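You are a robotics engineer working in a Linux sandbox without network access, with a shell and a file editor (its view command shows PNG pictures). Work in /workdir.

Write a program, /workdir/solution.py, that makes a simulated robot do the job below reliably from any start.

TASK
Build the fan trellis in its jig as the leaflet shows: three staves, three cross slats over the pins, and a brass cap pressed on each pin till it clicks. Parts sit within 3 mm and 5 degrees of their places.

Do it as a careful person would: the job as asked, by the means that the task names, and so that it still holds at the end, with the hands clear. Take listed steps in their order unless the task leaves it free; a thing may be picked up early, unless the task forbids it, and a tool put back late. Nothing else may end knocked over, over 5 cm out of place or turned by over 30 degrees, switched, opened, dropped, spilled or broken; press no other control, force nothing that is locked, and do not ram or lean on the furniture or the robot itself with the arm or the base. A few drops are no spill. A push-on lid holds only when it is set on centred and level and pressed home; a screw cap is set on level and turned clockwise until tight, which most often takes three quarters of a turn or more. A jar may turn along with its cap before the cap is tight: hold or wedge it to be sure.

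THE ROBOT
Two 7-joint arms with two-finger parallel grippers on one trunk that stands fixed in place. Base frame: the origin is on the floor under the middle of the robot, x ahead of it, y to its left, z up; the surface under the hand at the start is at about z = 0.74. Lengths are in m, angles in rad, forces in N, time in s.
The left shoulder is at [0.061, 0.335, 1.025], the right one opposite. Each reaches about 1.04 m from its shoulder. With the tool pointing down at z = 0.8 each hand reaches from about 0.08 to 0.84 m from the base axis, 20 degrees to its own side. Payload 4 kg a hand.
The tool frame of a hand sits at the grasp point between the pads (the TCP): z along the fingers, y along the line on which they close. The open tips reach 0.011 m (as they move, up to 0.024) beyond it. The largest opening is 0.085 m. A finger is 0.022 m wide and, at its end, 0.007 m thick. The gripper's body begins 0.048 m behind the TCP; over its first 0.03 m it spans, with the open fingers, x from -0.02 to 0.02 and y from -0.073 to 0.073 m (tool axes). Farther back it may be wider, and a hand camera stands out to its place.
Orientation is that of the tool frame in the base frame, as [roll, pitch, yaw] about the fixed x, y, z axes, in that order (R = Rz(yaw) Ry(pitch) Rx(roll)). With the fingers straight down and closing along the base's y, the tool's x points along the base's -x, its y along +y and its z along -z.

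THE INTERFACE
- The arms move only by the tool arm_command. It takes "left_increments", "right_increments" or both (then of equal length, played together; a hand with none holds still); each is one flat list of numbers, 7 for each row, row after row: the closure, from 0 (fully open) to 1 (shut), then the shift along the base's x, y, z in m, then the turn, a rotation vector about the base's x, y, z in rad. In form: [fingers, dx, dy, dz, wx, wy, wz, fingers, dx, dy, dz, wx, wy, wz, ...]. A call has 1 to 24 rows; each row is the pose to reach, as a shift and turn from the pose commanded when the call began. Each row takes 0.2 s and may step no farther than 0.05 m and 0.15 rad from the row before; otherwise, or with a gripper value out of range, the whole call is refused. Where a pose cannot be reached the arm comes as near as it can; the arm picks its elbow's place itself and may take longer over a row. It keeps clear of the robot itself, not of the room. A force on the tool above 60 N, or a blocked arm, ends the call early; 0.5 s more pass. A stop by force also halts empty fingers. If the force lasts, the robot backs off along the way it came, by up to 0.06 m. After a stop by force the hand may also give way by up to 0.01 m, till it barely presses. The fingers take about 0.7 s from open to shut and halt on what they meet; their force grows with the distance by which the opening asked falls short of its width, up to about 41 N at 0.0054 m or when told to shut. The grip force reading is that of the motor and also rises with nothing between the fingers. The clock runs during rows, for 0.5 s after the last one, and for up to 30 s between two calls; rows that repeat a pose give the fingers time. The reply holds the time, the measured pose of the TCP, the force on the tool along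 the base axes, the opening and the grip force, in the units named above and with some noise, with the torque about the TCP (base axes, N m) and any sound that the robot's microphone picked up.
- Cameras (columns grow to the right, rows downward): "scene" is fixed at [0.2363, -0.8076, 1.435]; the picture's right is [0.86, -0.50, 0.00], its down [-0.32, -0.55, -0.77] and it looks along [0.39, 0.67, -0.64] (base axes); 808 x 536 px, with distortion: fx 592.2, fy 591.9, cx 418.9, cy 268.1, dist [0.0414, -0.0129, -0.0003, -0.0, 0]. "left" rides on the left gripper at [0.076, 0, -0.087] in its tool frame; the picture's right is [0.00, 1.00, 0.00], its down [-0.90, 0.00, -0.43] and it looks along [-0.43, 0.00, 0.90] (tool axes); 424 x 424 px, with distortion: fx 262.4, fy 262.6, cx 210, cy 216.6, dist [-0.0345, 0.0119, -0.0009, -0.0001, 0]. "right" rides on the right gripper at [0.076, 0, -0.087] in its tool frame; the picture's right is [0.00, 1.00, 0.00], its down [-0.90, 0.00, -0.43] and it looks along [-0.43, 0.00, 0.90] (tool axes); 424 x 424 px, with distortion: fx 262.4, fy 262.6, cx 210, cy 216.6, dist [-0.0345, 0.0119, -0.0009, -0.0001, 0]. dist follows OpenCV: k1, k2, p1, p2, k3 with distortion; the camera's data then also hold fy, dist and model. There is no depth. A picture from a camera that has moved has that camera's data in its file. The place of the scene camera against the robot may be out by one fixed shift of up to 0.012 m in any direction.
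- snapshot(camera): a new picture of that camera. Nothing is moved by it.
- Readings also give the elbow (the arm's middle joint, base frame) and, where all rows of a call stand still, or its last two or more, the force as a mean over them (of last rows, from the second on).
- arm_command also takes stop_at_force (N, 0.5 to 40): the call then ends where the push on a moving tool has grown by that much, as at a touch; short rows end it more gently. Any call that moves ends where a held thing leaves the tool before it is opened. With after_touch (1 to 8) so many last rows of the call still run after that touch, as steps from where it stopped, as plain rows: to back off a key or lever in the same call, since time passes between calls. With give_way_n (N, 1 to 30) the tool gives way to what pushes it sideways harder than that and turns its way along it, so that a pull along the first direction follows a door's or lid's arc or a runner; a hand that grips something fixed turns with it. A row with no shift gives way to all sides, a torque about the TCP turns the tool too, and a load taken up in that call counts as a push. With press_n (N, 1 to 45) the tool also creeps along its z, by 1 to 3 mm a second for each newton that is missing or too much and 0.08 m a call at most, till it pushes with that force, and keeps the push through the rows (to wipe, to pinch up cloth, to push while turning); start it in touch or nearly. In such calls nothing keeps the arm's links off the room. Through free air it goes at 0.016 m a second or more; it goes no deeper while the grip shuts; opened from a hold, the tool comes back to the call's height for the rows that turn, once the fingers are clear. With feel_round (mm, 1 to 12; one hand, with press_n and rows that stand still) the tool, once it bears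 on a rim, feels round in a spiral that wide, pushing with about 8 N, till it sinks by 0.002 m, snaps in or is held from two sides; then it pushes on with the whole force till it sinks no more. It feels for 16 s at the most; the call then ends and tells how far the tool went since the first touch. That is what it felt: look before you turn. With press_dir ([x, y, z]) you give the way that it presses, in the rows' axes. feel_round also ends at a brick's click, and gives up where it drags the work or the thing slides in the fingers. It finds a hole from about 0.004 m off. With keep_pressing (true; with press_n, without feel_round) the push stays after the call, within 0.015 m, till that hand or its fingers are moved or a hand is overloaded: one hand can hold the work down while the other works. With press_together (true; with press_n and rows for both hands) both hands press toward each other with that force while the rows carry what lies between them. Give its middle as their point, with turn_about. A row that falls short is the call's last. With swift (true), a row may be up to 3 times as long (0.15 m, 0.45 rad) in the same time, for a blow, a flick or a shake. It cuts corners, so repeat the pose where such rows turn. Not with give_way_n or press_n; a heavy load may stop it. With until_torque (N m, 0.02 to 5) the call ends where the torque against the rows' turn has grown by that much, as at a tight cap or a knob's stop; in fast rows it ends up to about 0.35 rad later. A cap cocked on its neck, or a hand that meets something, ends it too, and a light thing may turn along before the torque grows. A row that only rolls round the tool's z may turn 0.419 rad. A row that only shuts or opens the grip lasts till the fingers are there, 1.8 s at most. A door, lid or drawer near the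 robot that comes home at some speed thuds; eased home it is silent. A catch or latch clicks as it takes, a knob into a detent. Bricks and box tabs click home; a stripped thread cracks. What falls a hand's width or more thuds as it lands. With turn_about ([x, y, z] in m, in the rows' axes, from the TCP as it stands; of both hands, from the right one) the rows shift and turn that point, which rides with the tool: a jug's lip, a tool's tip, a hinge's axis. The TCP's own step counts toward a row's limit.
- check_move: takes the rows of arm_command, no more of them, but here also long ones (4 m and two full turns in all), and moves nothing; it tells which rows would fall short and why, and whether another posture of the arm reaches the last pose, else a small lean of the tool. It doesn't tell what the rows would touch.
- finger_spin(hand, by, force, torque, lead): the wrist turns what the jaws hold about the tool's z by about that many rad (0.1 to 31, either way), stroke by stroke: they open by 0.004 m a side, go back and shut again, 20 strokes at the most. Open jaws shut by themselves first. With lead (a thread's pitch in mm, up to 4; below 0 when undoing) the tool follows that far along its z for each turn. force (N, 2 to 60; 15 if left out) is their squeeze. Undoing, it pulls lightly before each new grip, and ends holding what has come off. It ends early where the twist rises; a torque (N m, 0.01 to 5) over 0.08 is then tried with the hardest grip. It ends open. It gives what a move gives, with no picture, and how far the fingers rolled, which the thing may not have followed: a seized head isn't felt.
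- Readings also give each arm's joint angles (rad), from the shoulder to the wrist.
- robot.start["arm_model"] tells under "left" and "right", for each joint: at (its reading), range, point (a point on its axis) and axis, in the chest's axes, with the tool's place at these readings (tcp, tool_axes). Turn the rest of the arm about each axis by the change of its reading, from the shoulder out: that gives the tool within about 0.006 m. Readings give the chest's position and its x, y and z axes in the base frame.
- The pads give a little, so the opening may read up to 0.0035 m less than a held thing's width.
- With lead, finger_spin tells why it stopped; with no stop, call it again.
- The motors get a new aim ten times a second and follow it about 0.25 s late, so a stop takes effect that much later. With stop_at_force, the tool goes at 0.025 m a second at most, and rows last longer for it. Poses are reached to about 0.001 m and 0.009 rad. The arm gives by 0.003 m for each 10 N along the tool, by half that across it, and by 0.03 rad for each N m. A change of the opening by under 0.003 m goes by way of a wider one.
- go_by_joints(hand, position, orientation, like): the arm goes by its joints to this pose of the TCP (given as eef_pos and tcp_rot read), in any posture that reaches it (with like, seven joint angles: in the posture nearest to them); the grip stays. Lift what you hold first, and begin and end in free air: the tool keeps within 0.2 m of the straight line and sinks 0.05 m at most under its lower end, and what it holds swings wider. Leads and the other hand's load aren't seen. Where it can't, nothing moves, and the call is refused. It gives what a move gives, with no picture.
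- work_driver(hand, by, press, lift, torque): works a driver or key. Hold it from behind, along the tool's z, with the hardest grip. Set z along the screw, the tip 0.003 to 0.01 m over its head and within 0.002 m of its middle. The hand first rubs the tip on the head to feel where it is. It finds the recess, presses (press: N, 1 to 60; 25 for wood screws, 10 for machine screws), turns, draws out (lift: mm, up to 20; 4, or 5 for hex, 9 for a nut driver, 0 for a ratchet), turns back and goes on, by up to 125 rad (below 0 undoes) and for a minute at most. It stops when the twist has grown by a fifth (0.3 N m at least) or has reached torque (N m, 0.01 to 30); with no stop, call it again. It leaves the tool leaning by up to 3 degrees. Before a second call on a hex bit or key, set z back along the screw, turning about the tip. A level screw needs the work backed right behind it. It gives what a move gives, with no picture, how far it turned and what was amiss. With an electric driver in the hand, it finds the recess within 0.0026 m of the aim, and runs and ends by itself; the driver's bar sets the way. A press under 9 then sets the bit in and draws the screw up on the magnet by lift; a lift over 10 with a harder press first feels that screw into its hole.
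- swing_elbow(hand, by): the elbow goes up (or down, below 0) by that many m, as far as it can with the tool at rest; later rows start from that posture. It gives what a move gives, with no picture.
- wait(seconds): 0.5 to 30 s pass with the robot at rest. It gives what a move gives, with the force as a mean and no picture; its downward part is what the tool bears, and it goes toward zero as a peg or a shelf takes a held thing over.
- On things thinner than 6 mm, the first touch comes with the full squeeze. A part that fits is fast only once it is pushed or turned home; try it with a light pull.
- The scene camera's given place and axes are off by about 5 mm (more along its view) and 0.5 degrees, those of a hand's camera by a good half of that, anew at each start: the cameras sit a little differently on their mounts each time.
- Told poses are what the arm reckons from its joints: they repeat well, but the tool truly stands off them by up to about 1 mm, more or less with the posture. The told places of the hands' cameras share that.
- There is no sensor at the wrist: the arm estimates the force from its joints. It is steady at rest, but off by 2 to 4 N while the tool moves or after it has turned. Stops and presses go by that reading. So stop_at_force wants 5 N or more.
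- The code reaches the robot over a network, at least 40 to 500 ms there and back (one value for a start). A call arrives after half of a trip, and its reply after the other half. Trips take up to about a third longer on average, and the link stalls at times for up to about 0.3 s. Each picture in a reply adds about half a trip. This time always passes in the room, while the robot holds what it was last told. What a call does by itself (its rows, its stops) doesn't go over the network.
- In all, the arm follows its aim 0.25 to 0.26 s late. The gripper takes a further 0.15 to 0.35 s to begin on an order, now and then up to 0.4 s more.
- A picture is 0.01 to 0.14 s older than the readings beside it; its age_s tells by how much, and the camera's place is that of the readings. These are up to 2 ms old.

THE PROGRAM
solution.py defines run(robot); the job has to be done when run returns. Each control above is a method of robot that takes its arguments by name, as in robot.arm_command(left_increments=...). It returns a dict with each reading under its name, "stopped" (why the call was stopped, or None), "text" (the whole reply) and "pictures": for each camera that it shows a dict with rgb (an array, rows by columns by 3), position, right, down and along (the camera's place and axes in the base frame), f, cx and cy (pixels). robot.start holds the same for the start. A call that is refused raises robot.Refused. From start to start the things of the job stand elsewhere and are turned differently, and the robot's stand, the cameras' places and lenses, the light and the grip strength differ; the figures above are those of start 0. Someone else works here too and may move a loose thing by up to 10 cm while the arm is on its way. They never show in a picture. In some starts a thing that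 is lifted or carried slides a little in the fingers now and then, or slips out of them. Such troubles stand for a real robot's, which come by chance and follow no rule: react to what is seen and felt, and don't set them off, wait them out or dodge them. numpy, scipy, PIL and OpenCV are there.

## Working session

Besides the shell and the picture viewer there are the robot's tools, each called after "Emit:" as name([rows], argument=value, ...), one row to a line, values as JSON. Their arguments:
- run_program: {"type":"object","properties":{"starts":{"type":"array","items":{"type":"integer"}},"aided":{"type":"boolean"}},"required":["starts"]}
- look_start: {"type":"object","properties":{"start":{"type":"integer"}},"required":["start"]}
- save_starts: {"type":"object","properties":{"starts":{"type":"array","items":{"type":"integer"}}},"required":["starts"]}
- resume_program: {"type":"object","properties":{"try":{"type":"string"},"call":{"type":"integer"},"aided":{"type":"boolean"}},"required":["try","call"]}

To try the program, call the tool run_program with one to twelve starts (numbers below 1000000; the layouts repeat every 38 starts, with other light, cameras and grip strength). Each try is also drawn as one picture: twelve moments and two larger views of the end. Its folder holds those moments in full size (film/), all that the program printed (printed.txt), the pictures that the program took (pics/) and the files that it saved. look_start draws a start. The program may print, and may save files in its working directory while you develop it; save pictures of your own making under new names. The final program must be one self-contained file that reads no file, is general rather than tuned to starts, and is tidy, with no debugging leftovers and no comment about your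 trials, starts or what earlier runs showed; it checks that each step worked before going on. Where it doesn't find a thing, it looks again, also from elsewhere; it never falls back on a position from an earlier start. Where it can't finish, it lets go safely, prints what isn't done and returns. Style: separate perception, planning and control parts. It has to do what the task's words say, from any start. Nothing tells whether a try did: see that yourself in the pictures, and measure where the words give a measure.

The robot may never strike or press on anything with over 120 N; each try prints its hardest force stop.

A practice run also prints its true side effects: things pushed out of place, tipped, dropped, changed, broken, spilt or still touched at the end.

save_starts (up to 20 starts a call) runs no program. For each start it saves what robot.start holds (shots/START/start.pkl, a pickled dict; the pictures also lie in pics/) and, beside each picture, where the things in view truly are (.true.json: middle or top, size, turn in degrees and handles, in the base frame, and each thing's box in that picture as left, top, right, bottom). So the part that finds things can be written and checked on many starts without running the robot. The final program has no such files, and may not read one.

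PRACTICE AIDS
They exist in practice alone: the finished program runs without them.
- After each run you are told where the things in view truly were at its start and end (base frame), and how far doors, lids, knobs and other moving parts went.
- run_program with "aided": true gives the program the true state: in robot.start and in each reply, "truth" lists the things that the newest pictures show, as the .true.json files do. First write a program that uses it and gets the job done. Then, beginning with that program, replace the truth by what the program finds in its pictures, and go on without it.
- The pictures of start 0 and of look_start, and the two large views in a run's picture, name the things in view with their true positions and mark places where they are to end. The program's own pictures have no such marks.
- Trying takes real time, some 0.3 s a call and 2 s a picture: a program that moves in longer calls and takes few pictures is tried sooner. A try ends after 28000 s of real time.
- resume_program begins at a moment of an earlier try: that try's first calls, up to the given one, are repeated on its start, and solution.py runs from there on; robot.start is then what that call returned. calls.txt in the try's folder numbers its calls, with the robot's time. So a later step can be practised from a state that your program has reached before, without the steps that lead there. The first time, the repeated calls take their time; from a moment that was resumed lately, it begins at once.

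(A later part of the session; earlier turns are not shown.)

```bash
        """Finds everything on the table anew, from other viewpoints each time."""
        dx, dy = 0.03 * np.sin(2.4 * self.surveys), 0.05 * np.sin(1.7 * self.surveys)
        self.surveys += 1
        places = [(0.46, 0.42), (0.63, 0.42), (0.8, 0.42), (0.8, 0.13), (0.63, 0.13), (0.46, 0.13)]
        views = {}
        for arm in self.arms:
            views[arm] = self.overview(arm, [(x + dx, (y + dy) * arm.chain.side) for x, y in places])
            if arm not in self.calibrated:
                calibrate(views[arm])
        every = [view for arm in self.arms for view in views[arm]]
        top = TopView(every)
        if not self.bench.find_fixtures(top, every):
            raise Setback("the board or the jig is not to be seen")
        for arm in reversed(self.arms):
            if arm not in self.calibrated:
                self.calibrate(arm, views[arm])
        self.bench.find_parts(top, every)
        trace("survey", *self.bench.bodies())
        self.fresh = True

    def calibrate(self, arm, earlier):
        """Finds the camera's seat and the arm's sag on the jig, and corrects earlier views."""
        jig = self.bench.jig
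        views = self.look_at(arm, jig.place, 0.24, 3)
        if not all(self.bench.track([view]) for view in views):
            raise Setback("the jig is not where it was")
        calibrate(views, jig)
        underside = carry(jig.pose, box(steps(165, 5), steps(110, 5), (-12,)))
        sag = np.clip((underside[:, 2] - resting_z(underside, [self.bench.board])).min(), -5 * MM, 5 * MM)
        trace("calibrated", arm.hand, sag / MM, offset(CAMERA_MOUNT, arm.camera.local) / slack(1, 1))
        arm.sag, arm.aim, jig.local = sag, shift(z=-sag) @ arm.aim, shift(z=-sag) @ jig.local
        for view in earlier:
            view.told = view.local = shift(z=-sag) @ view.told
        self.calibrated.append(arm)

    def inspect(self, part):
        """Looks at a loose part from several sides; gives the views."""
        def effort(arm):
            return norm(part.place - arm.chain.shoulder) + 0.12 * arm.parked

        self.focus, arm = part.place, min(self.arms, key=effort)
        if part.shape is CAP:
            views = self.look_at(arm, part.place, 0.17, 3, slant=0)
        else:
            views = self.look_at(arm, part.place, 0.22 if part.shape in STAVES else 0.19, 2)
        on_jig = JIG.solids[0].distance(carry(inverse(self.bench.jig.pose), part.place) * (1, 1, 0)) < 1 * MM
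        if on_jig and not self.bench.track(views, part):
            raise Setback("the jig is not where it was")
        if not self.bench.identify(views, part):
            raise Setback(f"the {part.shape.name} is not where it was")
        return views

    # ---- one part ----

    def fill(self, slot):
        """Brings a part into a slot, by way of a free spot where it has to be gripped anew."""
        part = self.choose(slot)
        for _ in range(7):
            views = self.inspect(part)
            if part.shape is not slot.shape:
                raise Setback(f"seen closely, this is a {part.shape.name}")
            if self.bench.sits_in(part, slot):
                if slot.shape is CAP:
                    self.press_with_tips(part, slot)
                break
            seats = seatings(self.bench.seat(slot), slot.shape)
            lie = Lie(part)
            direct = lie.upright and plan_transfer(self.arms, lie, lambda grasp: (seats, 0), Room(self.bench, part))
            transfer = direct or plan_regrasp(self.arms, self.bench, part, slot, self.shunned)
            if not transfer:
                raise Setback("no hand gets at the part")
            self.pick(transfer, part, views)
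            if direct:
                part, clicked = self.place(transfer.arm, slot)
                if clicked:
                    break
            else:
                part = self.set_down(transfer.arm, transfer.end)
        else:
            raise Setback("the part does not come to sit right")
        self.bench.build_in(part, slot)
        trace("BUILT", str(slot))
        self.focus = None

    def choose(self, slot):
        alike = STAVES if slot.shape in STAVES else (slot.shape,)
        parts = [part for part in self.bench.loose if part.shape in alike]
        if not parts:
            raise Setback("no such part is to be seen")
        seat = self.bench.seat(slot)[:3, 3]
        needed = sum(other.shape in alike and other not in self.bench.built for step in LEAFLET for other in step)
        costs = [norm(part.place - seat) + self.shunned(part.place) + 1.5 * (part.shape is not slot.shape or rank >= needed)
                 for rank, part in enumerate(parts)]
        return parts[np.argmin(costs)]

    def pick(self, transfer, part, views):
        arm, grasp = transfer.arm, transfer.grasp
        self.travel(arm, shift(z=self.HOVER) @ transfer.start @ grasp.tool, grasp.opening + 0.02)
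        views = [view for view in views if view.camera is arm.camera] + [arm.look()]
        if not self.bench.confirm(views, part):
            raise Setback(f"the {part.shape.name} has been moved")
        lie = Lie(part)
        goal = max(lie.frames, key=lambda start: start[:3, 0] @ transfer.start[:3, 0]) @ grasp.tool
        arm.set_fingers(grasp.opening)
        above = shift(z=20 * MM) @ goal
        arm.follow(glide(arm.aim, above, 10 * MM) + glide(above, goal, 5 * MM) + [goal])
        trace("down", arm.lag / MM)
        if arm.lag[2] > 2.5 * MM:
            raise Setback("the fingers came down on something")
        arm.set_fingers(0)
        trace("grip", arm.gap / MM, arm.lag / MM)
        if not -4 * MM < arm.gap - grasp.width < 2.5 * MM:
            arm.set_fingers(grasp.opening)
            raise Setback(f"the fingers did not close on the {part.shape.name}")
        self.bench.loose.remove(part)
        self.focus = None
        arm.load, arm.grasp, arm.lie = Body(part.shape, inverse(grasp.tool) @ lie.local, hand=arm.hand), grasp, lie

    def let_go(self, arm):
        """Opens the fingers and lifts them clear; gives the part, which now counts as loose."""
        part, arm.load = Body(arm.load.shape, arm.pose @ arm.load.local), None
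        self.bench.loose.append(part)
        arm.set_fingers(arm.grasp.opening)
        arm.rise(self.HOVER)
        return part

    def set_down(self, arm, end):
        self.focus, goal = end[:3, 3], end @ arm.grasp.tool
        self.travel(arm, shift(z=20 * MM) @ goal)
        arm.slide(goal, 4 * MM)
        trace("set down", arm.lag / MM)
        if arm.lag[2] > 6 * MM:
            raise Setback("something lies on the spot")
        return self.let_go(arm)

    def place(self, arm, slot):
        """Puts the held part into its slot; gives the part, and whether it clicked home."""
        for _ in range(4):
            goal = self.take_aim(arm, slot)
            if goal is None:
                self.find_jig(arm)
            elif self.lower(arm, goal, 5 * MM if slot.shape is CAP else -1 * MM):
                clicked = slot.shape is CAP and self.press(arm)
                return self.let_go(arm), clicked
        raise Setback("the part does not go in")

    def take_aim(self, arm, slot):
        """Hovers over a slot; gives the tool pose that seats the load, or None if the jig is gone."""
        seat = self.bench.seat(slot)
        _, end = cheapest(arm.chain, seatings(seat, slot.shape), 0, arm.grasp, Room(self.bench))
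        if end is None:
            raise Setback("the slot cannot be reached with this grip")
        spin, views = inverse(seat) @ end, []

        def goal():
            return self.bench.seat(slot) @ spin @ inverse(arm.load.local)

        height = self.HOVER - carry(slot.local, slot.shape.corners)[:, 2].min()
        across = goal()[:3, 1] * np.sign(goal()[:3, 1] @ (arm.chain.shoulder - seat[:3, 3]))
        for away in (0.035 * across + (height + 0.02) * UP, height * UP):
            self.travel(arm, shift(*away) @ goal())
            views.append(arm.look())
            if not self.bench.track(views, arm.load):
                return None
            if not self.bench.track_load(views[-1:], arm.load):
                raise Setback("the part does not sit right in the fingers")
        return goal()

    def find_jig(self, arm):
        x, y, _ = self.bench.jig.place
        views = self.overview(arm, [(x + dx, y + dy) for dx, dy in ((-0.05, 0.1), (0.1, 0.1), (0.1, -0.1), (-0.05, -0.1))])
        if not views or not self.bench.find_fixtures(TopView(views), views, arm.load):
            raise Setback("the jig is not where it was")

    def lower(self, arm, goal, short):
        """Lowers the load to `short` of its goal, feeling round if it catches; tells whether it got there."""
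        target = shift(*self.bench.jig.pose[:3, 2] * short) @ goal
        above = shift(*self.bench.jig.pose[:3, 2] * (arm.aim[2, 3] - goal[2, 3] - 2 * MM)) @ goal
        arm.follow(glide(arm.aim, above, 3 * MM) + [above] + glide(above, target, 2.5 * MM) + [target])
        trace("lowered", arm.lag / MM)
        for radius in (1 * MM, 2 * MM):
            if arm.lag[2] > 3.2 * MM:
                angles = np.arange(13) * np.pi / 6
                arm.follow([shift(radius * np.cos(a), radius * np.sin(a)) @ target for a in angles] + [target] * 2)
                trace("WIGGLED", arm.lag / MM)
        return arm.lag[2] <= 3.2 * MM

    def press(self, arm, most=40):
        """Presses down in short steps until a step after the click; tells whether it clicked."""
        up, start, rest = self.bench.jig.pose[:3, 2], arm.pose[:3, 3], arm.force
        clicked = False
        for _ in range(14):
            drift = arm.pose[:3, 3] - start
            step = -3 * MM * up - 0.6 * (drift - up * (drift @ up))
            arm.slide(shift(*step) @ arm.aim, 2 * MM)
            trace("press", (arm.pose[:3, 3] - start) / MM, arm.lag / MM, arm.force - rest, arm.heard)
            if clicked:
                break
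            clicked = "snap" in arm.heard or "click" in arm.heard
            if (arm.force - rest) @ up > most:
                break
        arm.slide(frame(arm.aim[:3, :3], start + up * min(0, (arm.pose[:3, 3] - start) @ up + 1 * MM)), 4 * MM)
        return clicked

    def press_with_tips(self, cap, slot):
        """Presses home, with the shut fingers, a cap that stands on its pin."""
        tips = Grasp(0, shift(z=7.5 * MM + tip_reach(0)) @ frame(pointing_down(0)), 0, 0)
        seats, room = seatings(self.bench.seat(slot), CAP), Room(self.bench, cap)
        (_, end), arm = min(((cheapest(arm.chain, seats, 0, tips, room), arm) for arm in self.arms), key=lambda o: o[0][0])
        if end is None:
            raise Setback("no hand gets at the cap to press it")
        self.travel(arm, shift(z=25 * MM) @ end @ tips.tool)
        arm.set_fingers(0)
        arm.slide(shift(z=5 * MM) @ end @ tips.tool, 4 * MM)
        if not self.press(arm, 48):
            print(f"{slot}: pressed hard, but no click was heard")
        arm.rise(self.HOVER)

    def clear_hands(self):
        """Sets down what a hand still holds, and lifts the hands clear of all things."""
        for arm in self.arms:
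            if arm.load and arm.holds():
                spots, free = free_spots(self.bench, arm.load.shape)
                places = spots[free][:, :3, 3]
                costs = 3 * norm(places - arm.pose[:3, 3]) + 3 * self.shunned(places)
                ends = settings_down(arm.lie, np.eye(4), spots[free], costs)
                _, end = cheapest(arm.chain, *ends(arm.grasp), arm.grasp, Room(self.bench))
                if end is None:
                    raise Setback("there is no free spot for the held part")
                self.set_down(arm, end)
            arm.load = self.focus = None
            if arm.aim[2, 3] < TABLE_Z + 0.11:
                arm.rise(TABLE_Z + 0.12 - arm.aim[2, 3])

    def begin(self):
        for arm in self.arms:
            arm.swing_to(self.parking(arm))
            arm.parked = True

    def finish(self):
        self.clear_hands()
        for arm in self.arms:
            self.park(arm)


def run(robot):
    job = Job(robot)
    job.begin()
    undone = job.run()
    job.finish()
    print("Not done: " + ", ".join(map(str, undone)) if undone else "The trellis is built.")
E
cat > dev/wrap.py <<'E'
"""Development only: records every call for offline replay; the program never sees the truth."""
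import pickle,time,sys,traceback,numpy as np
class Logged:
    def __init__(s,robot,path='calls.pkl'):
        s._r=robot;s.Refused=robot.Refused;s._f=open(path,'wb');s.start=dict(robot.start)
        s._log('start',{},dict(s.start));s.truth=s.start.pop('truth',None) or [];s.t=0;s.n=0
    def _log(s,*a): pickle.dump(a,s._f);s._f.flush()
    def __getattr__(s,name):
        def call(**kw):
            s.n+=1
            try: r=getattr(s._r,name)(**kw)
            except s.Refused as e: s._log(name,kw,str(e));raise
            s._log(name,kw,r);s.t=r.get('time',s.t)
            if name=='snapshot':s.truth=r.get('truth') or []
            elif name!='arm_command':s.trace('JOINTS')
            if r.get('heard') and r['heard']!='snap':s.trace('HEARD',r['heard'])
            return {k:v for k,v in r.items() if k!='truth'}
        return call
def fmt(x,T):
    if hasattr(x,'shape') and hasattr(x,'local'):
        k=x.shape.name.split()[0];c=[t for t in T if k in t['name']];P=x.pose
        p=(P@[0,0,{'pinned':.009,'notched':.0025,'jig':-.0025}.get(k,0),1])[:3];tl=np.degrees(np.arccos(np.clip(P[2,2],-1,1)))
        if not c: return f'<{k} {fmt(p*1e3,T)} t{tl:.0f}>'
        t=min(c,key=lambda t:np.linalg.norm(p-t['centre']));e=(p-t['centre'])*1e3
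        if np.abs(e).max()>15:return f'<{k} NONE {fmt(p*1e3,T)}>'
        return f"<{k} e{fmt(e,T)} t{tl:.0f}/{t['tilt']}>"
    if isinstance(x,np.ndarray):return '['+' '.join('%.1f'%v for v in x.ravel())+']'
    if isinstance(x,(float,np.floating)):return '%.3g'%x if abs(x)<.1 or abs(x)>10 else '%.2f'%x
    if isinstance(x,tuple):return ' '.join(fmt(v,T) for v in x)
    return str(x)
def wrap(run,G,path='calls.pkl',log='log.txt'):
    def run2(robot):
        r=Logged(robot,path);f=open(log,'w')
        def trace(*a):print(f'[{r.n} {r.t:.0f}s]',fmt(a,r.truth),file=f,flush=True)
        def say(*a):trace('SAY',*a);print(f'[{r.n}]',*a)
        G['print']=say;G['trace']=r.trace=trace
        try: run(r)
        except Exception: say(traceback.format_exc()[-500:])
    return run2
def calls(path):
    out=[]
    with open(path,'rb') as f:
        while True:
            try: out.append(pickle.load(f))
            except EOFError: return out
E
echo 'def trace(*a):pass' >> dev/v.py
cat > dev/t10.py <<'E'
# planner on true layouts
exec(open('/workdir/dev/v.py').read())
from ov import truth
from types import SimpleNamespace as NS
last=[0]
def trace(*a):last[0]=a[1]
for s in eval(sys.argv[1]):
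    d=pickle.load(open(f'shots/{s}/start.pkl','rb'));T=truth(s);rg=np.random.default_rng(s);t0=time.time()
    job=Job(NS(start=d));B=job.bench
    for t in T:
        n=t['name'];c=np.array(t['centre']);Y=turn(z=t['yaw']*DEG)
        if 'board' in n:B.board=Body(BOARD,shift(*c[:2],BOARD_Z))
        elif 'jig' in n:B.jig=Body(JIG,shift(*c[:2],JIG_Z)@Y)
        elif 'pinned' in n:B.loose.append(Body(PINNED,shift(*c-(0,0,.009))@Y))
        elif 'notched' in n:B.loose.append(Body(NOTCHED,shift(*c-(0,0,.002))@Y))
        elif 'slat' in n:B.loose.append(Body([x for x in SLATS if x.name[:4]==n[:4]][0],shift(*c)))
        elif 'cap' in n:B.loose.append(Body(CAP,shift(*c+(0,0,.0005))@turn(z=rg.uniform(0,6.3))@turn(y=t['tilt']*DEG)))
    o=str(s)
    for slot in sum(LEAFLET,[]):
        try:part=job.choose(slot)
        except Setback:o+=' none';continue
        o+=' '
        for i in range(5):
            seats=seatings(B.seat(slot),slot.shape);lie=Lie(part)
            direct=lie.upright and plan_transfer(job.arms,lie,lambda g:(seats,0),Room(B,part))
            tr=direct or plan_regrasp(job.arms,B,part,slot,job.shunned)
            if not tr:o+='FAIL';break
            o+=f"{tr.arm.hand[0].upper()}{np.arccos(-tr.grasp.tool[2,2])/DEG:.0f}"+(f'({last[0]:.0f})' if last[0]>3 else '')
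            if direct:break
            o+='>';P=tr.end@lie.local
            if part.shape is CAP:
                a=np.pi/2*round(np.arccos(np.clip(P[2,2],-1,1))/(np.pi/2));P=shift(*P[:2,3],resting_z(P[None,:3,3],B.bodies(part))[0]+.0075)@turn(z=np.arctan2(P[1,2],P[0,2]))@turn(y=a)
            part.local=P
        part.local=B.seat(slot);B.build_in(part,slot)
    print(o,f'{time.time()-t0:.0f}s',flush=True)
E
python3 dev/t10.py "range(19)" > /tmp/o 2>&1 & python3 dev/t10.py "range(19,38)" >/tmp/o2 2>&1; wait; cat /tmp/o /tmp/o2
```

```text
0 L0 L0 L0 R0 R0 R9 R0 R9 R0 R9 R9 R9 1s
1 L0 L9 L0 R9 R9 R0 R18 L9 R9 L0 R0 R26 1s
2 L0 L0 L9 R0 R9 R26(3) L0 L9 L0 R0 R9 R34(9) 1s
3 L0>L0 L0 L0 R0 R0 R0 R18 R0 R0 R0 R34>R0 R34>R0 4s
4 L0 L0 L0 R0 R0 R9 R9 L0 R18 R9>R0 R0 R18>R9>R0 4s
5 L0 L0 L0 R9 R0 R0 R0 L26(87)>R0 R0 L0 R0 R9 2s
6 L0 L0 L0 R9 R9 R9 R0 R26(5) R18 R9 R9 R9 1s
7 L0 L18 L0 R0 R9 R18 L34>L0 L9 R18 R0 R9(5)>R0 R9 3s
8 L0 L0 L0 R0 R0 R0 R0 R18 R9 R9 R0 R0 1s
9 L0 L9 L0 R9 R0 R0 R18 R9 R9(11)>R9 R9 R0 R0 2s
10 L9 L9 L0 R18 R9 R9 L26 R18 R18 L0 R9 R0 1s
11 L0 L9 L0 R9 R0 R0 R18 R9 R9 R9 R18 R0 1s
12 L0 L0 L0 R9 R9 R9>L9 R0 R18 L9 R9(7)>R0 R18 R18 3s
13 L18 L34(4) L0 R18 R18 R9 L18 R18 R18 L9 R9 R0 1s
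14 L9 L18 L9 R9 R9 R9 R18 R9 R9 R0 R26(4) R34>R0 2s
15 L0 L0 L0 R0 R0 R9 L0 R9 R9 R0 R0 R9 1s
16 L0 L9 L0 R18 R9 R0 L0 L9 R18 L0 R18(3) R9 1s
17 L0 L0 L0 R9 R9 R9 R9 R9 R18 R18(63)>R0 R0 R18 2s
18 L0 L0 L0>R18 R9 R9 R18 R9(11)>R0 R9 R18(4) R18 R26(4) R34(5) 4s
19 L0 L0 L0 L18 R9 R0 L18 L0 L0 L0 R0 R0 1s
20 L0 L0 L18 R9 R9 R18 R18 L0 R9 R9 R18 R18(3)>R34>L9 2s
21 L0>L0 L0 L0 R9 R9 R9 R0 R0 R0 R18 R9 R18(3)>R0(11)>R9 4s
22 L0 L0 L0 R0 R0 R0 R0 R0 R9 R0 R0 R0 1s
23 L9 L9 L9 R0 R9 R18 R0 R9 R18(5) R0 R0 R9(6) 2s
24 L9 L9 L0 R9 R0 R0 R0 R0 R0 R9 R9 R9 1s
25 L0 L0 L0 L18 R9 R0 L0 L0 R26(5) L18 R18 R26(5) 2s
26 L26(4) L0 L9 R9 R9 R9 R0 R0 R0 L26 R18 R9 1s
27 L0 L0 L0 R9 R0 R0 R9 R0 R0 R9 R0 R0 1s
28 L0(4) L0 L0>R18 R9 R18 R26(3) L0 L0 L0 R9 R18 L18 2s
29 L0 L0 L9(3) R9 R0 R0 R9 R0 R0 L0 R18 R0 1s
30 L0 L0 L9 R0 R9 R34(5) R0 R9 L9 R0 R9(5)>R34>R0 R9 3s
31 L9 L9 L9 R18 R9 R9 L26 R9(5)>L9 R18 L0 R9 R9 1s
32 L9 L9 L0 R9 R0 R0 R0 R0 R0 R9 R0 R0 1s
33 L0 L9 L0 R9 R0 R9 L0 R9 R34(3) R0 R0 R34>R0 2s
34 L9 L0 L9 R0 R0 R0 R0 R0 R0 R0 R0 R0 1s
35 L0 L0 L9 R0 R0 R0>L0 R0 R9 R9 R26(4) R0 R9 2s
36 L0 L9 L0 R9 R9 R9 R0 R0 R9 R0 R0 R18 1s
37 L9 L9 L9 R18 R18 R9 L18 L18 R18 L9 R18(4) R0 1s
```

```bash
cd /workdir; ls; ls src dev runs; wc -l src/*; cat dev/mk.sh; cat dev/wrap.py
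```

```text
dev
pics
runs
shots
solution.py
src
start0
dev:
__pycache__
a.png
b.png
base.py
base2.py
cal.pkl
cal6.pkl
exp1.py
mk.sh
mont.py
ov.py
t1.py
t10.py
t2.py
t3.py
t4.py
t5.py
t6.py
t7.py
t8.py
t9.py
u.py
v.py
wrap.py

runs:
003_start0
004_start33
004_start4
004_start9
005_start33
006_start40
006_start42
006_start45
006_start46
006_start55
006_start58
006_start59
006_start60
006_start64
006_start68
006_start72
006_start74

src:
10_head.py
20_geometry.py
30_fit.py
40_detect.py
50_plan.py
60_arm.py
70_job.py
   18 src/10_head.py
  308 src/20_geometry.py
  268 src/30_fit.py
  413 src/40_detect.py
  369 src/50_plan.py
  114 src/60_arm.py
  326 src/70_job.py
 1816 total
#!/bin/bash
# mk.sh clean | dev [extra]
cd /workdir
cat src/*.py $2 > solution.py
if [ "$1" != clean ]; then echo "
import sys;sys.path.insert(0,'/workdir/dev');import wrap as _w;run=_w.wrap(run,globals())" >> solution.py; fi
"""Development only: records every call for offline replay; the program never sees the truth."""
import pickle,time,sys,traceback,numpy as np
class Logged:
    def __init__(s,robot,path='calls.pkl'):
        s._r=robot;s.Refused=robot.Refused;s._f=open(path,'wb');s.start=dict(robot.start)
        s._log('start',{},dict(s.start));s.truth=s.start.pop('truth',None) or [];s.t=0;s.n=0
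    def _log(s,*a): pickle.dump(a,s._f);s._f.flush()
    def __getattr__(s,name):
        def call(**kw):
            s.n+=1
            try: r=getattr(s._r,name)(**kw)
            except s.Refused as e: s._log(name,kw,str(e));raise
            s._log(name,kw,r);s.t=r.get('time',s.t)
            if name=='snapshot':s.truth=r.get('truth') or []
            elif name!='arm_command':s.trace('JOINTS')
            if r.get('heard') and r['heard']!='snap':s.trace('HEARD',r['heard'])
            return {k:v for k,v in r.items() if k!='truth'}
        return call
def fmt(x,T):
    if hasattr(x,'shape') and hasattr(x,'local'):
        k=x.shape.name.split()[0];c=[t for t in T if k in t['name']];P=x.pose
        p=(P@[0,0,{'pinned':.009,'notched':.0025,'jig':-.0025}.get(k,0),1])[:3];tl=np.degrees(np.arccos(np.clip(P[2,2],-1,1)))
        if not c: return f'<{k} {fmt(p*1e3,T)} t{tl:.0f}>'
        t=min(c,key=lambda t:np.linalg.norm(p-t['centre']));e=(p-t['centre'])*1e3
        if np.abs(e).max()>15:return f'<{k} NONE {fmt(p*1e3,T)}>'
        return f"<{k} e{fmt(e,T)} t{tl:.0f}/{t['tilt']}>"
    if isinstance(x,np.ndarray):return '['+' '.join('%.1f'%v for v in x.ravel())+']'
    if isinstance(x,(float,np.floating)):return '%.3g'%x if abs(x)<.1 or abs(x)>10 else '%.2f'%x
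    if isinstance(x,tuple):return ' '.join(fmt(v,T) for v in x)
    return str(x)
def wrap(run,G,path='calls.pkl',log='log.txt'):
    def run2(robot):
        r=Logged(robot,path);f=open(log,'w')
        def trace(*a):print(f'[{r.n} {r.t:.0f}s]',fmt(a,r.truth),file=f,flush=True)
        def say(*a):trace('SAY',*a);print(f'[{r.n}]',*a)
        G['print']=say;G['trace']=r.trace=trace
        try: run(r)
        except Exception: say(traceback.format_exc()[-500:])
    return run2
def calls(path):
    out=[]
    with open(path,'rb') as f:
        while True:
            try: out.append(pickle.load(f))
            except EOFError: return out
```

```bash
cd /workdir; cat src/10_head.py src/20_geometry.py src/30_fit.py
```

```text
"""Builds the fan trellis in its jig: notched stave, pinned staves, cross slats, brass caps.

GEOMETRY    poses, and the shapes of the kit's parts and of the gripper
PERCEPTION  finds the parts in the hand cameras' pictures and fits their poses to the edges seen
PLANNING    arm kinematics, viewpoints, grasps and free spots
CONTROL     moves, guarded contacts, and the checked steps of the job

Lengths are in metres and angles in radians; shapes alone are written in millimetres.
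"""
import itertools
from dataclasses import dataclass
from functools import lru_cache

import cv2
import numpy as np
from scipy.spatial import ConvexHull
from scipy.spatial.transform import Rotation

# ==================================================================================================
# GEOMETRY
# ==================================================================================================

MM = 1e-3
DEG = np.pi / 180
UP = np.array([0.0, 0.0, 1.0])


def rot(x=0.0, y=0.0, z=0.0):
    return cv2.Rodrigues(np.array([x, y, z], float))[0]


def rotvec(matrix):
    return Rotation.from_matrix(matrix).as_rotvec()


def frame(axes=np.eye(3), origin=(0.0, 0.0, 0.0)):
    pose = np.eye(4)
    pose[:3, :3], pose[:3, 3] = axes, origin
    return pose


def frame_of(axes, origin):
    """The pose with these three axes, which may be rounded."""
    return frame(Rotation.from_matrix(np.array(axes, float).T).as_matrix(), origin)


def shift(x=0.0, y=0.0, z=0.0):
    return frame(origin=(x, y, z))


def turn(x=0.0, y=0.0, z=0.0):
    return frame(rot(x, y, z))


def inverse(pose):
    return frame(pose[:3, :3].T, -pose[:3, :3].T @ pose[:3, 3])


def carry(pose, points):
    return np.asarray(points) @ pose[:3, :3].T + pose[:3, 3]


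def offset(start, end):
    """Shift and rotation vector that lead from one pose to another, in the first one's axes."""
    step = inverse(start) @ end
    return np.r_[step[:3, 3], rotvec(step[:3, :3])]


def nudged(pose, step):
    return pose @ frame(rot(*step[3:]), step[:3])


def heading_of(pose):
    return np.arctan2(pose[1, 0], pose[0, 0])


def norm(vectors):
    return np.sqrt(np.sum(np.square(vectors), axis=-1))


def unit(vectors):
    return vectors / np.maximum(norm(vectors), 1e-12)[..., None]


def swing(start, end):
    """Rotation vector of the shortest turn from one direction to another."""
    axis = np.cross(start, end)
    return unit(axis) * np.arctan2(norm(axis), start @ end)


def box(xs, ys, zs):
    return np.array(list(itertools.product(xs, ys, zs)), float) * MM


def steps(reach, step):
    return np.arange(-reach, reach + step / 2, step)


def prism(outline, zs):
    return np.array([(x, y, z) for z in zs for x, y in outline], float) * MM


def lathe(profile, x=0.0, sides=20):
    """Points of a round thing about an upright axis, from (radius, height) pairs."""
    angles = (np.arange(sides) + 0.5) * 2 * np.pi / sides
    return np.array([(x + r * np.cos(a), r * np.sin(a), z) for r, z in profile for a in angles]) * MM


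def closed(line):
    return np.vstack([line, line[:1]])


def rectangle(x, y, z):
    return closed(prism([(x, y), (-x, y), (-x, -y), (x, -y)], (z,)))


class Solid:
    """A convex piece of a shape. One that is not `edged` hides things but is not looked for."""

    def __init__(self, points, material, edged=True):
        self.hull = ConvexHull(points)
        self.points, self.material, self.edged = points, material, edged
        self.planes = np.unique(self.hull.equations.round(6), axis=0)
        self.middle = (points.min(0) + points.max(0)) / 2
        self.radius = norm(points - self.middle).max()

    def creases(self):
        """Each edge's two ends and the normals of the two faces that meet there."""
        normals = self.hull.equations[:, :3]
        for face, neighbours in enumerate(self.hull.neighbors):
            for corner, other in enumerate(neighbours):
                if other > face and normals[face] @ normals[other] < 0.9999:
                    ends = self.points[np.delete(self.hull.simplices[face], corner)]
                    yield ends[0], ends[1], normals[face], normals[other]

    def distance(self, points):
        """How far points lie outside the solid at least; negative inside."""
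        return (points @ self.planes[:, :3].T + self.planes[:, 3]).max(-1)

    def entry(self, eye, rays):
        """How far each unit ray from the eye goes before it enters; infinite if it misses."""
        reach = np.full(len(rays), np.inf)
        centre = self.middle - eye
        near = np.flatnonzero(centre @ centre - (rays @ centre) ** 2 < self.radius ** 2)
        if len(near):
            slope = self.planes[:, :3] @ rays[near].T + 1e-15
            cross = -(self.planes[:, :3] @ eye + self.planes[:, 3])[:, None] / slope
            enter = np.where(slope < 0, cross, 0).max(0)
            leave = np.where(slope > 0, cross, np.inf).min(0)
            reach[near] = np.where(enter < leave, enter, np.inf)
        return reach


class Shape:
    """Convex solids and flat rims (of holes, of a plate), with sample points along all edges."""

    def __init__(self, name, solids, rims=(), spacing=2 * MM):
        self.name, self.solids = name, solids
        edges = [(a, b, m, n, m + n, solid.material, index)
                 for index, solid in enumerate(solids) if solid.edged
                 for a, b, m, n in solid.creases()]
        edges += [(a, b, UP, -UP, np.cross(b - a, UP), material, -1)
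                  for line, material in rims for a, b in zip(line, line[1:])]
        rows = []
        for a, b, m, n, outward, material, index in edges:
            length = norm(b - a)
            count = int(np.ceil(length / (spacing if length < 30 * MM else 2 * spacing)))
            points = a + np.outer((np.arange(count) + 0.5) / count, b - a)
            shared = np.r_[(b - a) / count, m, n, outward, material, index]
            rows.append(np.c_[points, np.tile(shared, (count, 1))])
        table = np.vstack(rows)
        self.samples, self.spans, self.faces_a, self.faces_b, self.outward = np.split(table[:, :15], 5, 1)
        self.materials, self.owners = table[:, 15].astype(int), table[:, 16].astype(int)
        self.corners = np.vstack([solid.points for solid in solids])


class Body:
    """A shape at a pose: in the base frame, on another body, or in the tool frame of a hand."""

    def __init__(self, shape, local, parent=None, hand=None):
        self.shape, self.local, self.parent, self.hand = shape, local, parent, hand

    @property
    def pose(self):
        return self.parent.pose @ self.local if self.parent else self.local

    @property
    def place(self):
        return self.pose[:3, 3]


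DARK, WHITE, GREEN, REDWOOD, PINE, BRASS, HOLLOW = range(7)

TABLE_Z = 0.74
BOARD_Z = TABLE_Z + 9 * MM
JIG_Z = BOARD_Z + 12 * MM
FAN_ANGLE = 14 * DEG
PIN_XS = (-40, 40, 120)


def stave_slot(side):
    """Where the middle of a stave's bar lies in the jig; the jig's origin is on its top face."""
    return shift(-0.148, side * 0.02, 6 * MM) @ turn(z=side * FAN_ANGLE) @ shift(0.15)


def pin_place(side, row):
    return carry(stave_slot(side), (PIN_XS[row] * MM, 0, 0))[:2]


def make_jig():
    def block(length, inner):
        return np.vstack([box((-length / 2, length / 2), (inner, inner + 5.4), (-0.6, 3.7)),
                          box((-length / 2, length / 2), (inner + 2.3, inner + 5.4), (6.6,))])

    blocks = [(shift(x * MM) @ turn(z=angle), block(13, 7.6)) for x in (-91.3, 81.3) for angle in (0, np.pi)]
    blocks += [(turn(z=np.pi / 2), block(11.2, 151.4)), (turn(z=-np.pi / 2), block(13, 151.4))]
    solids = [Solid(box((-170, 170), (-115, 115), (-12, 0)), WHITE, edged=False)]
    solids += [Solid(carry(stave_slot(side) @ shift(z=-6 * MM) @ pose, points), DARK)
               for side in (-1, 0, 1) for pose, points in blocks]
    return Shape("jig", solids, [(rectangle(169.8, 114.7, -1.5), WHITE)])


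def stave_outline(end):
    return [(-150, -2), (-128, -7), (end, -7), (end, 7), (-128, 7), (-150, 2)]


def make_pinned_stave():
    pins = [Solid(lathe([(2.6, 6), (2.6, 21.6), (1.4, 24)], x, 12), BRASS) for x in PIN_XS]
    return Shape("pinned stave", [Solid(prism(stave_outline(150), (-6, 6)), REDWOOD)] + pins)


def make_notched_stave():
    cuts = [(x + 150) * np.cos(FAN_ANGLE) - 150 + side * 9.6 for x in PIN_XS for side in (-1, 1)] + [150]
    pieces = [prism(stave_outline(150), (-6, 6)), prism(stave_outline(cuts[0]), (5, 11))]
    pieces += [box(ends, (-7, 7), (5, 11)) for ends in zip(cuts[1::2], cuts[2::2])]
    rims = [(prism([(x, y), (x, -y)], (11,)), HOLLOW) for x, y in zip(cuts[:-1], itertools.cycle((6, -6)))]
    return Shape("notched stave", [Solid(piece, REDWOOD) for piece in pieces], rims)


def make_slat(row):
    hole = pin_place(1, row)[1] / MM
    outline = [(sx * (hole + x), sy * y) for x, y in ((14.2, 9), (16.9, 7.9), (18, 5.2))
               for sx in (-1, 1) for sy in (-1, 1)]
    rims = [(closed(lathe([(4, z)], x, 16)), HOLLOW) for x in (-hole, hole) for z in (-4, 4)]
    name = ("short", "medium", "long")[row] + " slat"
    return Shape(name, [Solid(prism(outline, (-4, 4)), PINE)], rims)


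def make_cap():
    profile = [(7.4, -7.5), (7.4, 2.5), (6.1, 5.6), (3.5, 7), (0.5, 7.5)]
    return Shape("cap", [Solid(lathe(profile), BRASS)], [(closed(lathe([(4, -7.5)])), HOLLOW)], 1.5 * MM)


def make_board():
    rails = [Solid(box((x - 5, x + 5), (-365, -205), (0, 8)), PINE) for x in (0, 85.3)]
    plate = Solid(box((-160, 160), (-420, 420), (-9, 0)), None, edged=False)
    return Shape("board", [plate] + rails, [(rectangle(159.5, 419.3, 0), GREEN)])


def make_backdrop():
    """The room behind the board that is left to the leaning leaflet and to what stands beside it."""
    slope = np.vstack([box((166, 500), (-700, 700), (-9,)), box((368, 500), (-700, 700), (275,))])
    corners = [box((200, 500), (side * 430, side * 700), (-9, 200)) for side in (-1, 1)]
    return Shape("backdrop", [Solid(points, WHITE) for points in [slope] + corners], spacing=0.1)


JIG, BOARD, BACKDROP, CAP = make_jig(), make_board(), make_backdrop(), make_cap()
PINNED, NOTCHED = make_pinned_stave(), make_notched_stave()
STAVES = (NOTCHED, PINNED)
SLATS = tuple(make_slat(row) for row in range(3))


@dataclass(frozen=True)
class Slot:
    """A place in the trellis: side -1, 0 or 1 of the fan, row 0, 1 or 2 from the staves' tips."""
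    shape: Shape
    side: int = 0
    row: int = 0

    @property
    def local(self):
        if self.shape in STAVES:
            return stave_slot(self.side)
        if self.shape is CAP:
            return shift(*pin_place(self.side, self.row), 27.5 * MM)
        return shift(pin_place(1, self.row)[0], 0, 16 * MM) @ turn(z=np.pi / 2)

    def __str__(self):
        where = f" of the {SLATS[self.row].name}" if self.shape is CAP else ""
        return ("", "left ", "right ")[self.side] + self.shape.name + where


LEAFLET = ([Slot(NOTCHED)],
           [Slot(PINNED, side) for side in (1, -1)],
           [Slot(SLATS[row], 0, row) for row in range(3)],
           [Slot(CAP, side, row) for side in (1, -1) for row in range(3)])

FULL_GAP = 0.085
CAMERA_MOUNT = frame(rot(y=-25.5 * DEG) @ rot(z=np.pi / 2), (0.0763, 0.0, -0.0872))


def tip_reach(gap):
    """How far the finger tips stand beyond the TCP; the fingers swing on links as they open."""
    return 0.024 - 0.0572 + np.sqrt(0.0572 ** 2 - (gap / 2 - 0.0055) ** 2)


@lru_cache(maxsize=None)
def make_gripper(gap):
    """The gripper in its tool frame: two pads with true edges, then roomy hulls for the rest."""
    y, tip = gap / 2 / MM, tip_reach(gap) / MM
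    rounding = [(11, 37.5), (11, 5.5), (10.3, 2.7), (8.2, 0.6), (5.5, -0.1)]
    pad = np.vstack([box((-x, x), (y + 0.1, y + 6.4), (tip - z,)) for x, z in rounding])
    back = np.vstack([box((-7.5, 7.5), (y + 4, y + 12), (tip - 7,)),
                      box((-7.5, 7.5), (y + 4, y + 13), (tip - 40,))])
    knuckle = np.vstack([box((-12, 12), (y + 1, y + 15), (tip - 37,)),
                         box((-18, 18), (y, y + 15), (tip - 60,)),
                         box((-18, 18), (6, 21), (-82,))])
    link = np.vstack([box((-12, 12), (y + 10, y + 30), (tip - 44,)),
                      box((-12, 12), (y + 10, y + 46), (tip - 75, tip - 90))])
    sides = [[points * (1, sign, 1) for sign in (-1, 1)] for points in (pad, back, knuckle, link)]
    solids = [Solid(points, DARK) for points in sides[0]]
    solids += [Solid(points, DARK, edged=False) for pair in sides[1:] for points in pair]
    palm = np.vstack([box((-15, 15), (-24, 24), (-52,)), box((-38, 38), (-30, 30), (-80,))])
    return Shape("gripper", solids + [Solid(palm, DARK, edged=False)])


# ==================================================================================================
# PERCEPTION
# ==================================================================================================

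RED, GOLD, LIGHT, GREY = range(4)

# How the four colour channels fall across the outline of each material, from inside to outside.
EDGE_FALL = np.array([[0, 0, -0.15, -0.25],
                      [0, -0.5, 0, 0.3],
                      [-1.6, 0, 0, 0],
                      [1.6, 0, 0, 0],
                      [0, 0.7, 0.3, 0],
                      [0, 0.4, 0.18, 0],
                      [0, 0, -0.15, -0.25]], np.float32)
FAINTEST_EDGE = 0.03


class Camera:
    """A hand camera: its seat in the tool frame, and how the table and the board look in it."""

    def __init__(self, hand):
        self.hand, self.local, self.references = hand, CAMERA_MOUNT, None


class View:
    """One picture of a hand camera, in colour channels that depend little on the light."""

    def __init__(self, picture, camera, gap, sag=0.0):
        self.camera, self.gap = camera, round(gap, 4)
        told = frame_of([picture["right"], picture["down"], picture["along"]], picture["position"])
        self.told = self.local = shift(z=-sag) @ told @ inverse(CAMERA_MOUNT)
        self.focal = np.array([picture["f"], picture.get("fy", picture["f"])])
        self.centre = np.array([picture["cx"], picture["cy"]])
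        self.distortion = picture.get("dist", np.zeros(5))
        rgb = cv2.GaussianBlur(np.asarray(picture["rgb"], np.float32), (0, 0), 0.7)
        r, g, b = cv2.split(np.log(rgb + 12))
        self.colours = cv2.merge([r - g - 0.25 * (g - b), g - b, g, rgb.mean(2) / 128])
        self.size = np.array(r.shape[::-1])
        self._open_area = (None, None)

    @property
    def eye(self):
        return self.local @ self.camera.local

    def pose_of(self, body):
        return self.local @ body.local if body.hand else body.pose

    def pixels(self, points):
        """Pixels of points in the camera's frame."""
        flat = points[..., :2] / np.maximum(points[..., 2:], 1e-3)
        x, y = np.clip(flat[..., 0], -1.5, 1.5), np.clip(flat[..., 1], -1.5, 1.5)
        k1, k2, p1, p2, k3 = self.distortion
        r2 = np.minimum(x * x + y * y, 1.6)
        radial = 1 + r2 * (k1 + r2 * (k2 + r2 * k3))
        skew = np.stack([2 * p1 * x * y + p2 * (r2 + 2 * x * x), p1 * (r2 + 2 * y * y) + 2 * p2 * x * y], -1)
        return (flat * radial[..., None] + skew) * self.focal + self.centre

    def project(self, points):
        return self.pixels(carry(inverse(self.eye), points))

    def open_area(self):
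        """Mask of the pixels that the gripper leaves free."""
        if self._open_area[0] is not self.camera.local:
            covered = np.zeros(self.size[::-1], np.uint8)
            for index, solid in enumerate(make_gripper(round(self.gap, 3)).solids):
                corners = self.pixels(carry(inverse(self.camera.local), solid.points))
                hull = cv2.convexHull(corners.round().astype(np.int32))
                cv2.fillConvexPoly(covered, hull, 1)
                cv2.polylines(covered, [hull], True, 1, 2 if index < 2 else 6)
            self._open_area = (self.camera.local, covered == 0)
        return self._open_area[1]

    def inside(self, pixels):
        return np.all((pixels > 4) & (pixels < self.size - 5), axis=-1)

    def shows(self, pixels):
        index = np.clip(pixels, 0, self.size - 1).round().astype(int)
        return self.inside(pixels) & self.open_area()[index[..., 1], index[..., 0]]

    def sample(self, pixels):
        """Colours at a two-dimensional array of pixels."""
        return cv2.remap(self.colours, pixels.astype(np.float32), None, cv2.INTER_LINEAR,
                         borderMode=cv2.BORDER_REPLICATE)


class Outline:
    """The stretches of some bodies' outlines that one view should show."""

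    def __init__(self, view, bodies, others):
        self.view, self.bodies = view, bodies
        to_camera = inverse(view.eye)
        columns = zip(*(self._silhouette(number, to_camera) for number in range(len(bodies))))
        body, local, point, side, span, material, solid = (np.concatenate(c) for c in columns)

        # An edge is of use if nothing hides either side and something else lies behind it.
        depth = np.tile(norm(point), 2)
        margin = side * (1.6 * point[:, 2:] / view.focal[0])
        rays = unit(np.vstack([point + margin, point - margin]))
        outer = np.arange(len(rays)) < len(point)
        bodies_twice, solids_twice, materials_twice = (np.tile(a, 2) for a in (body, solid, material))
        spoilt = np.zeros(len(rays), bool)
        for number, other in enumerate(bodies + [b for b in others if b not in bodies]):
            back = inverse(to_camera @ view.pose_of(other))
            turned = rays @ back[:3, :3].T
            for index, piece in enumerate(other.shape.solids):
                entry = piece.entry(back[:3, 3], turned)
                alike = outer & (materials_twice == piece.material) & (entry < np.inf)
                own = (bodies_twice == number) & (solids_twice == index)
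                spoilt |= ~own & ((entry < depth - 2.5 * MM) | alike)
        keep = ~(spoilt[outer] | spoilt[~outer])

        self.body, self.local, self.material = body[keep], local[keep], material[keep]
        pixel = view.pixels(point[keep])
        along = view.pixels(point[keep] + span[keep]) - pixel
        across = unit(along[:, ::-1] * (1, -1))
        outward = view.pixels(point[keep] + margin[keep]) - pixel
        self.normal = across * np.sign(np.sum(across * outward, 1))[:, None]
        self.length = np.minimum(norm(along), 4.0)
        self.edge = self.strength = None

    def _silhouette(self, number, to_camera):
        body = self.bodies[number]
        shape, pose = body.shape, to_camera @ self.view.pose_of(body)
        sight = shape.samples - inverse(pose)[:3, 3]
        index = np.flatnonzero(np.sum(sight * shape.faces_a, 1) * np.sum(sight * shape.faces_b, 1) < 0)
        pixel = self.view.pixels(carry(pose, shape.samples[index]))
        index = index[self.view.inside(pixel) if shape.name == "gripper" else self.view.shows(pixel)]
        side = unit(np.cross(shape.spans[index], sight[index]))
        side *= np.sign(np.sum(side * shape.outward[index], 1))[:, None]
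        return (np.full(len(index), number), shape.samples[index], carry(pose, shape.samples[index]),
                side @ pose[:3, :3].T, shape.spans[index] @ pose[:3, :3].T,
                shape.materials[index], shape.owners[index])

    def points(self):
        poses = np.array([self.view.pose_of(body) for body in self.bodies])[self.body]
        return np.einsum("nij,nj->ni", poses[:, :3, :3], self.local) + poses[:, :3, 3]

    def _fall(self, change):
        fall = np.einsum("nkc,nc->nk", change, EDGE_FALL[self.material])
        return fall + np.abs(change[..., RED]) * (self.material == PINE)[:, None]

    def contrast(self, shifts):
        """How well the picture bears the outline out, for each of some shifts of it."""
        pixels, normal = self.view.project(self.points()[:, None] + shifts), self.normal[:, None]
        fall = self._fall(self.view.sample(pixels - normal) - self.view.sample(pixels + normal))
        return self.length @ ((np.clip(fall / (4 * FAINTEST_EDGE), 0, 1) - 0.4) * self.view.shows(pixels))

    def search(self, reach):
        """Finds the picture's edge across each sample, at most `reach` pixels away."""
        pixel = self.view.project(self.points())
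        across = steps(reach + 2, 1)
        colours = self.view.sample(pixel[:, None] + across[:, None] * self.normal[:, None])
        fall = self._fall(colours[:, :-2] - colours[:, 2:])
        middle = fall[:, 1:-1]
        peaks = np.where((middle >= fall[:, :-2]) & (middle > fall[:, 2:]) & (middle > FAINTEST_EDGE), middle, 0)
        best = np.argmax(peaks * np.exp(-0.7 * (across[2:-2] / reach) ** 2), 1)
        rows = np.arange(len(best))
        before, at, after = (fall[rows, best + k] for k in range(3))
        fraction = np.clip((before - after) / np.minimum(2 * (before - 2 * at + after), -1e-9), -0.5, 0.5)
        self.edge = pixel + (across[2:-2][best] + fraction)[:, None] * self.normal
        self.strength = np.minimum(peaks[rows, best] / (3 * FAINTEST_EDGE), 1)

    def misfit(self):
        """Points, their pixel distance outside the edges found, and its gradient in space."""
        points, eye = self.points(), self.view.eye
        seen = carry(inverse(eye), points)
        miss = np.sum((self.view.pixels(seen) - self.edge) * self.normal, 1)
        sideways = self.normal * self.view.focal / seen[:, 2:]
        gradient = np.c_[sideways, -np.sum(sideways * seen[:, :2], 1) / seen[:, 2]]
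        return points, miss, gradient @ eye[:3, :3].T


@dataclass
class Match:
    """For each outline sample of a fit: whose it is, its length in pixels, how well it is borne out."""
    bodies: list
    body: np.ndarray
    material: np.ndarray
    newest: np.ndarray
    local: np.ndarray
    length: np.ndarray
    support: np.ndarray

    def of(self, body):
        return self.body == self.bodies.index(body)

    def seen(self, which=slice(None)):
        return self.length[which].sum()

    def share(self, which=slice(None)):
        return (self.length * self.support)[which].sum() / (self.seen(which) + 5)

    def evidence(self, which=slice(None)):
        return (self.length * (self.support - 0.5))[which].sum()


def slack(shifts, turns):
    """How far a pose may be off: mm along and degrees about its own axes."""
    return np.r_[np.broadcast_to(shifts, 3) * MM, np.broadcast_to(turns, 3) * DEG]


TOLD_POSE_SLACK = slack(0.25, 0.07)
BLOOM_SLACK = 0.4
EDGE_NOISE = 1.5


def fit(views, bodies, loose, others=(), reaches=(7, 4, 2, 2)):
    """Moves the `loose` bodies or cameras until the outlines of `bodies` lie on the views' edges.

    `loose` maps each to its expected pose and its slack. The told tool poses give a little too,
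    and each material may look a little wider or narrower than it is. `others` only hide things.
    """
    loose = {**loose, **{view: (view.told, TOLD_POSE_SLACK) for view in views}}
    column = {item: 6 * number for number, item in enumerate(loose)}
    count = 6 * len(loose)
    stiffness = np.concatenate([s for _, s in loose.values()] + [np.full(len(EDGE_FALL), BLOOM_SLACK)]) ** -2.0
    bloom = np.zeros(len(EDGE_FALL))

    def derivatives(outline, points, gradient):
        view, rows = outline.view, np.zeros((len(points), len(stiffness)))
        moment = np.cross(points, gradient)

        def add(item, pose, which, sign):
            if item in column and which.any():
                x, y, z = pose[:3, 3]
                about = moment[which] + gradient[which] @ np.array([[0, -z, y], [z, 0, -x], [-y, x, 0]])
                rows[which, column[item]:column[item] + 6] = sign * np.hstack(
                    [gradient[which] @ pose[:3, :3], about @ pose[:3, :3]])

        for number, body in enumerate(bodies):
            add(body, view.pose_of(body), outline.body == number, 1)
        for parent in {body.parent for body in bodies} - {None}:
            add(parent, parent.pose, np.array([b.parent is parent for b in bodies])[outline.body], 1)
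        add(view, view.local, np.array([not b.hand for b in bodies])[outline.body], -1)
        add(view.camera, view.eye, outline.body >= 0, -1)
        rows[np.arange(len(points)), count + outline.material] = 1
        return rows

    for reach in reaches:
        outlines = [o for o in (Outline(view, bodies, others) for view in views) if len(o.body)]
        for outline in outlines:
            outline.search(reach)
        for tolerance in (reach / 2, reach / 3):
            drift = np.concatenate([offset(expected, item.local) for item, (expected, _) in loose.items()] + [bloom])
            matrix, pull = np.diag(stiffness), stiffness * drift
            for outline in outlines:
                points, miss, gradient = outline.misfit()
                miss = miss + bloom[outline.material]
                weight = outline.length * outline.strength / (1 + (miss / tolerance) ** 2) / EDGE_NOISE ** 2
                rows = derivatives(outline, points, gradient)
                weighted = rows.T * (weight * (2 / reach) ** 2)
                matrix += weighted @ rows
                pull += weighted @ miss
            step = -np.linalg.solve(matrix, pull)
            bloom += step[count:]
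            for item, start in column.items():
                item.local = nudged(item.local, step[start:start + 6])

    tables = [(np.zeros(0, int), np.zeros(0, int), np.zeros(0, bool), np.zeros((0, 3)), np.zeros(0), np.zeros(0))]
    for o in outlines:
        miss = o.misfit()[1] + bloom[o.material]
        support = o.strength * np.exp(-(miss / 1.2) ** 2)
        tables.append((o.body, o.material, np.full(len(miss), o.view is views[-1]), o.local, o.length, support))
    for view in views:
        view.local = view.told
    return Match(bodies, *(np.concatenate(c) for c in zip(*tables)))
```

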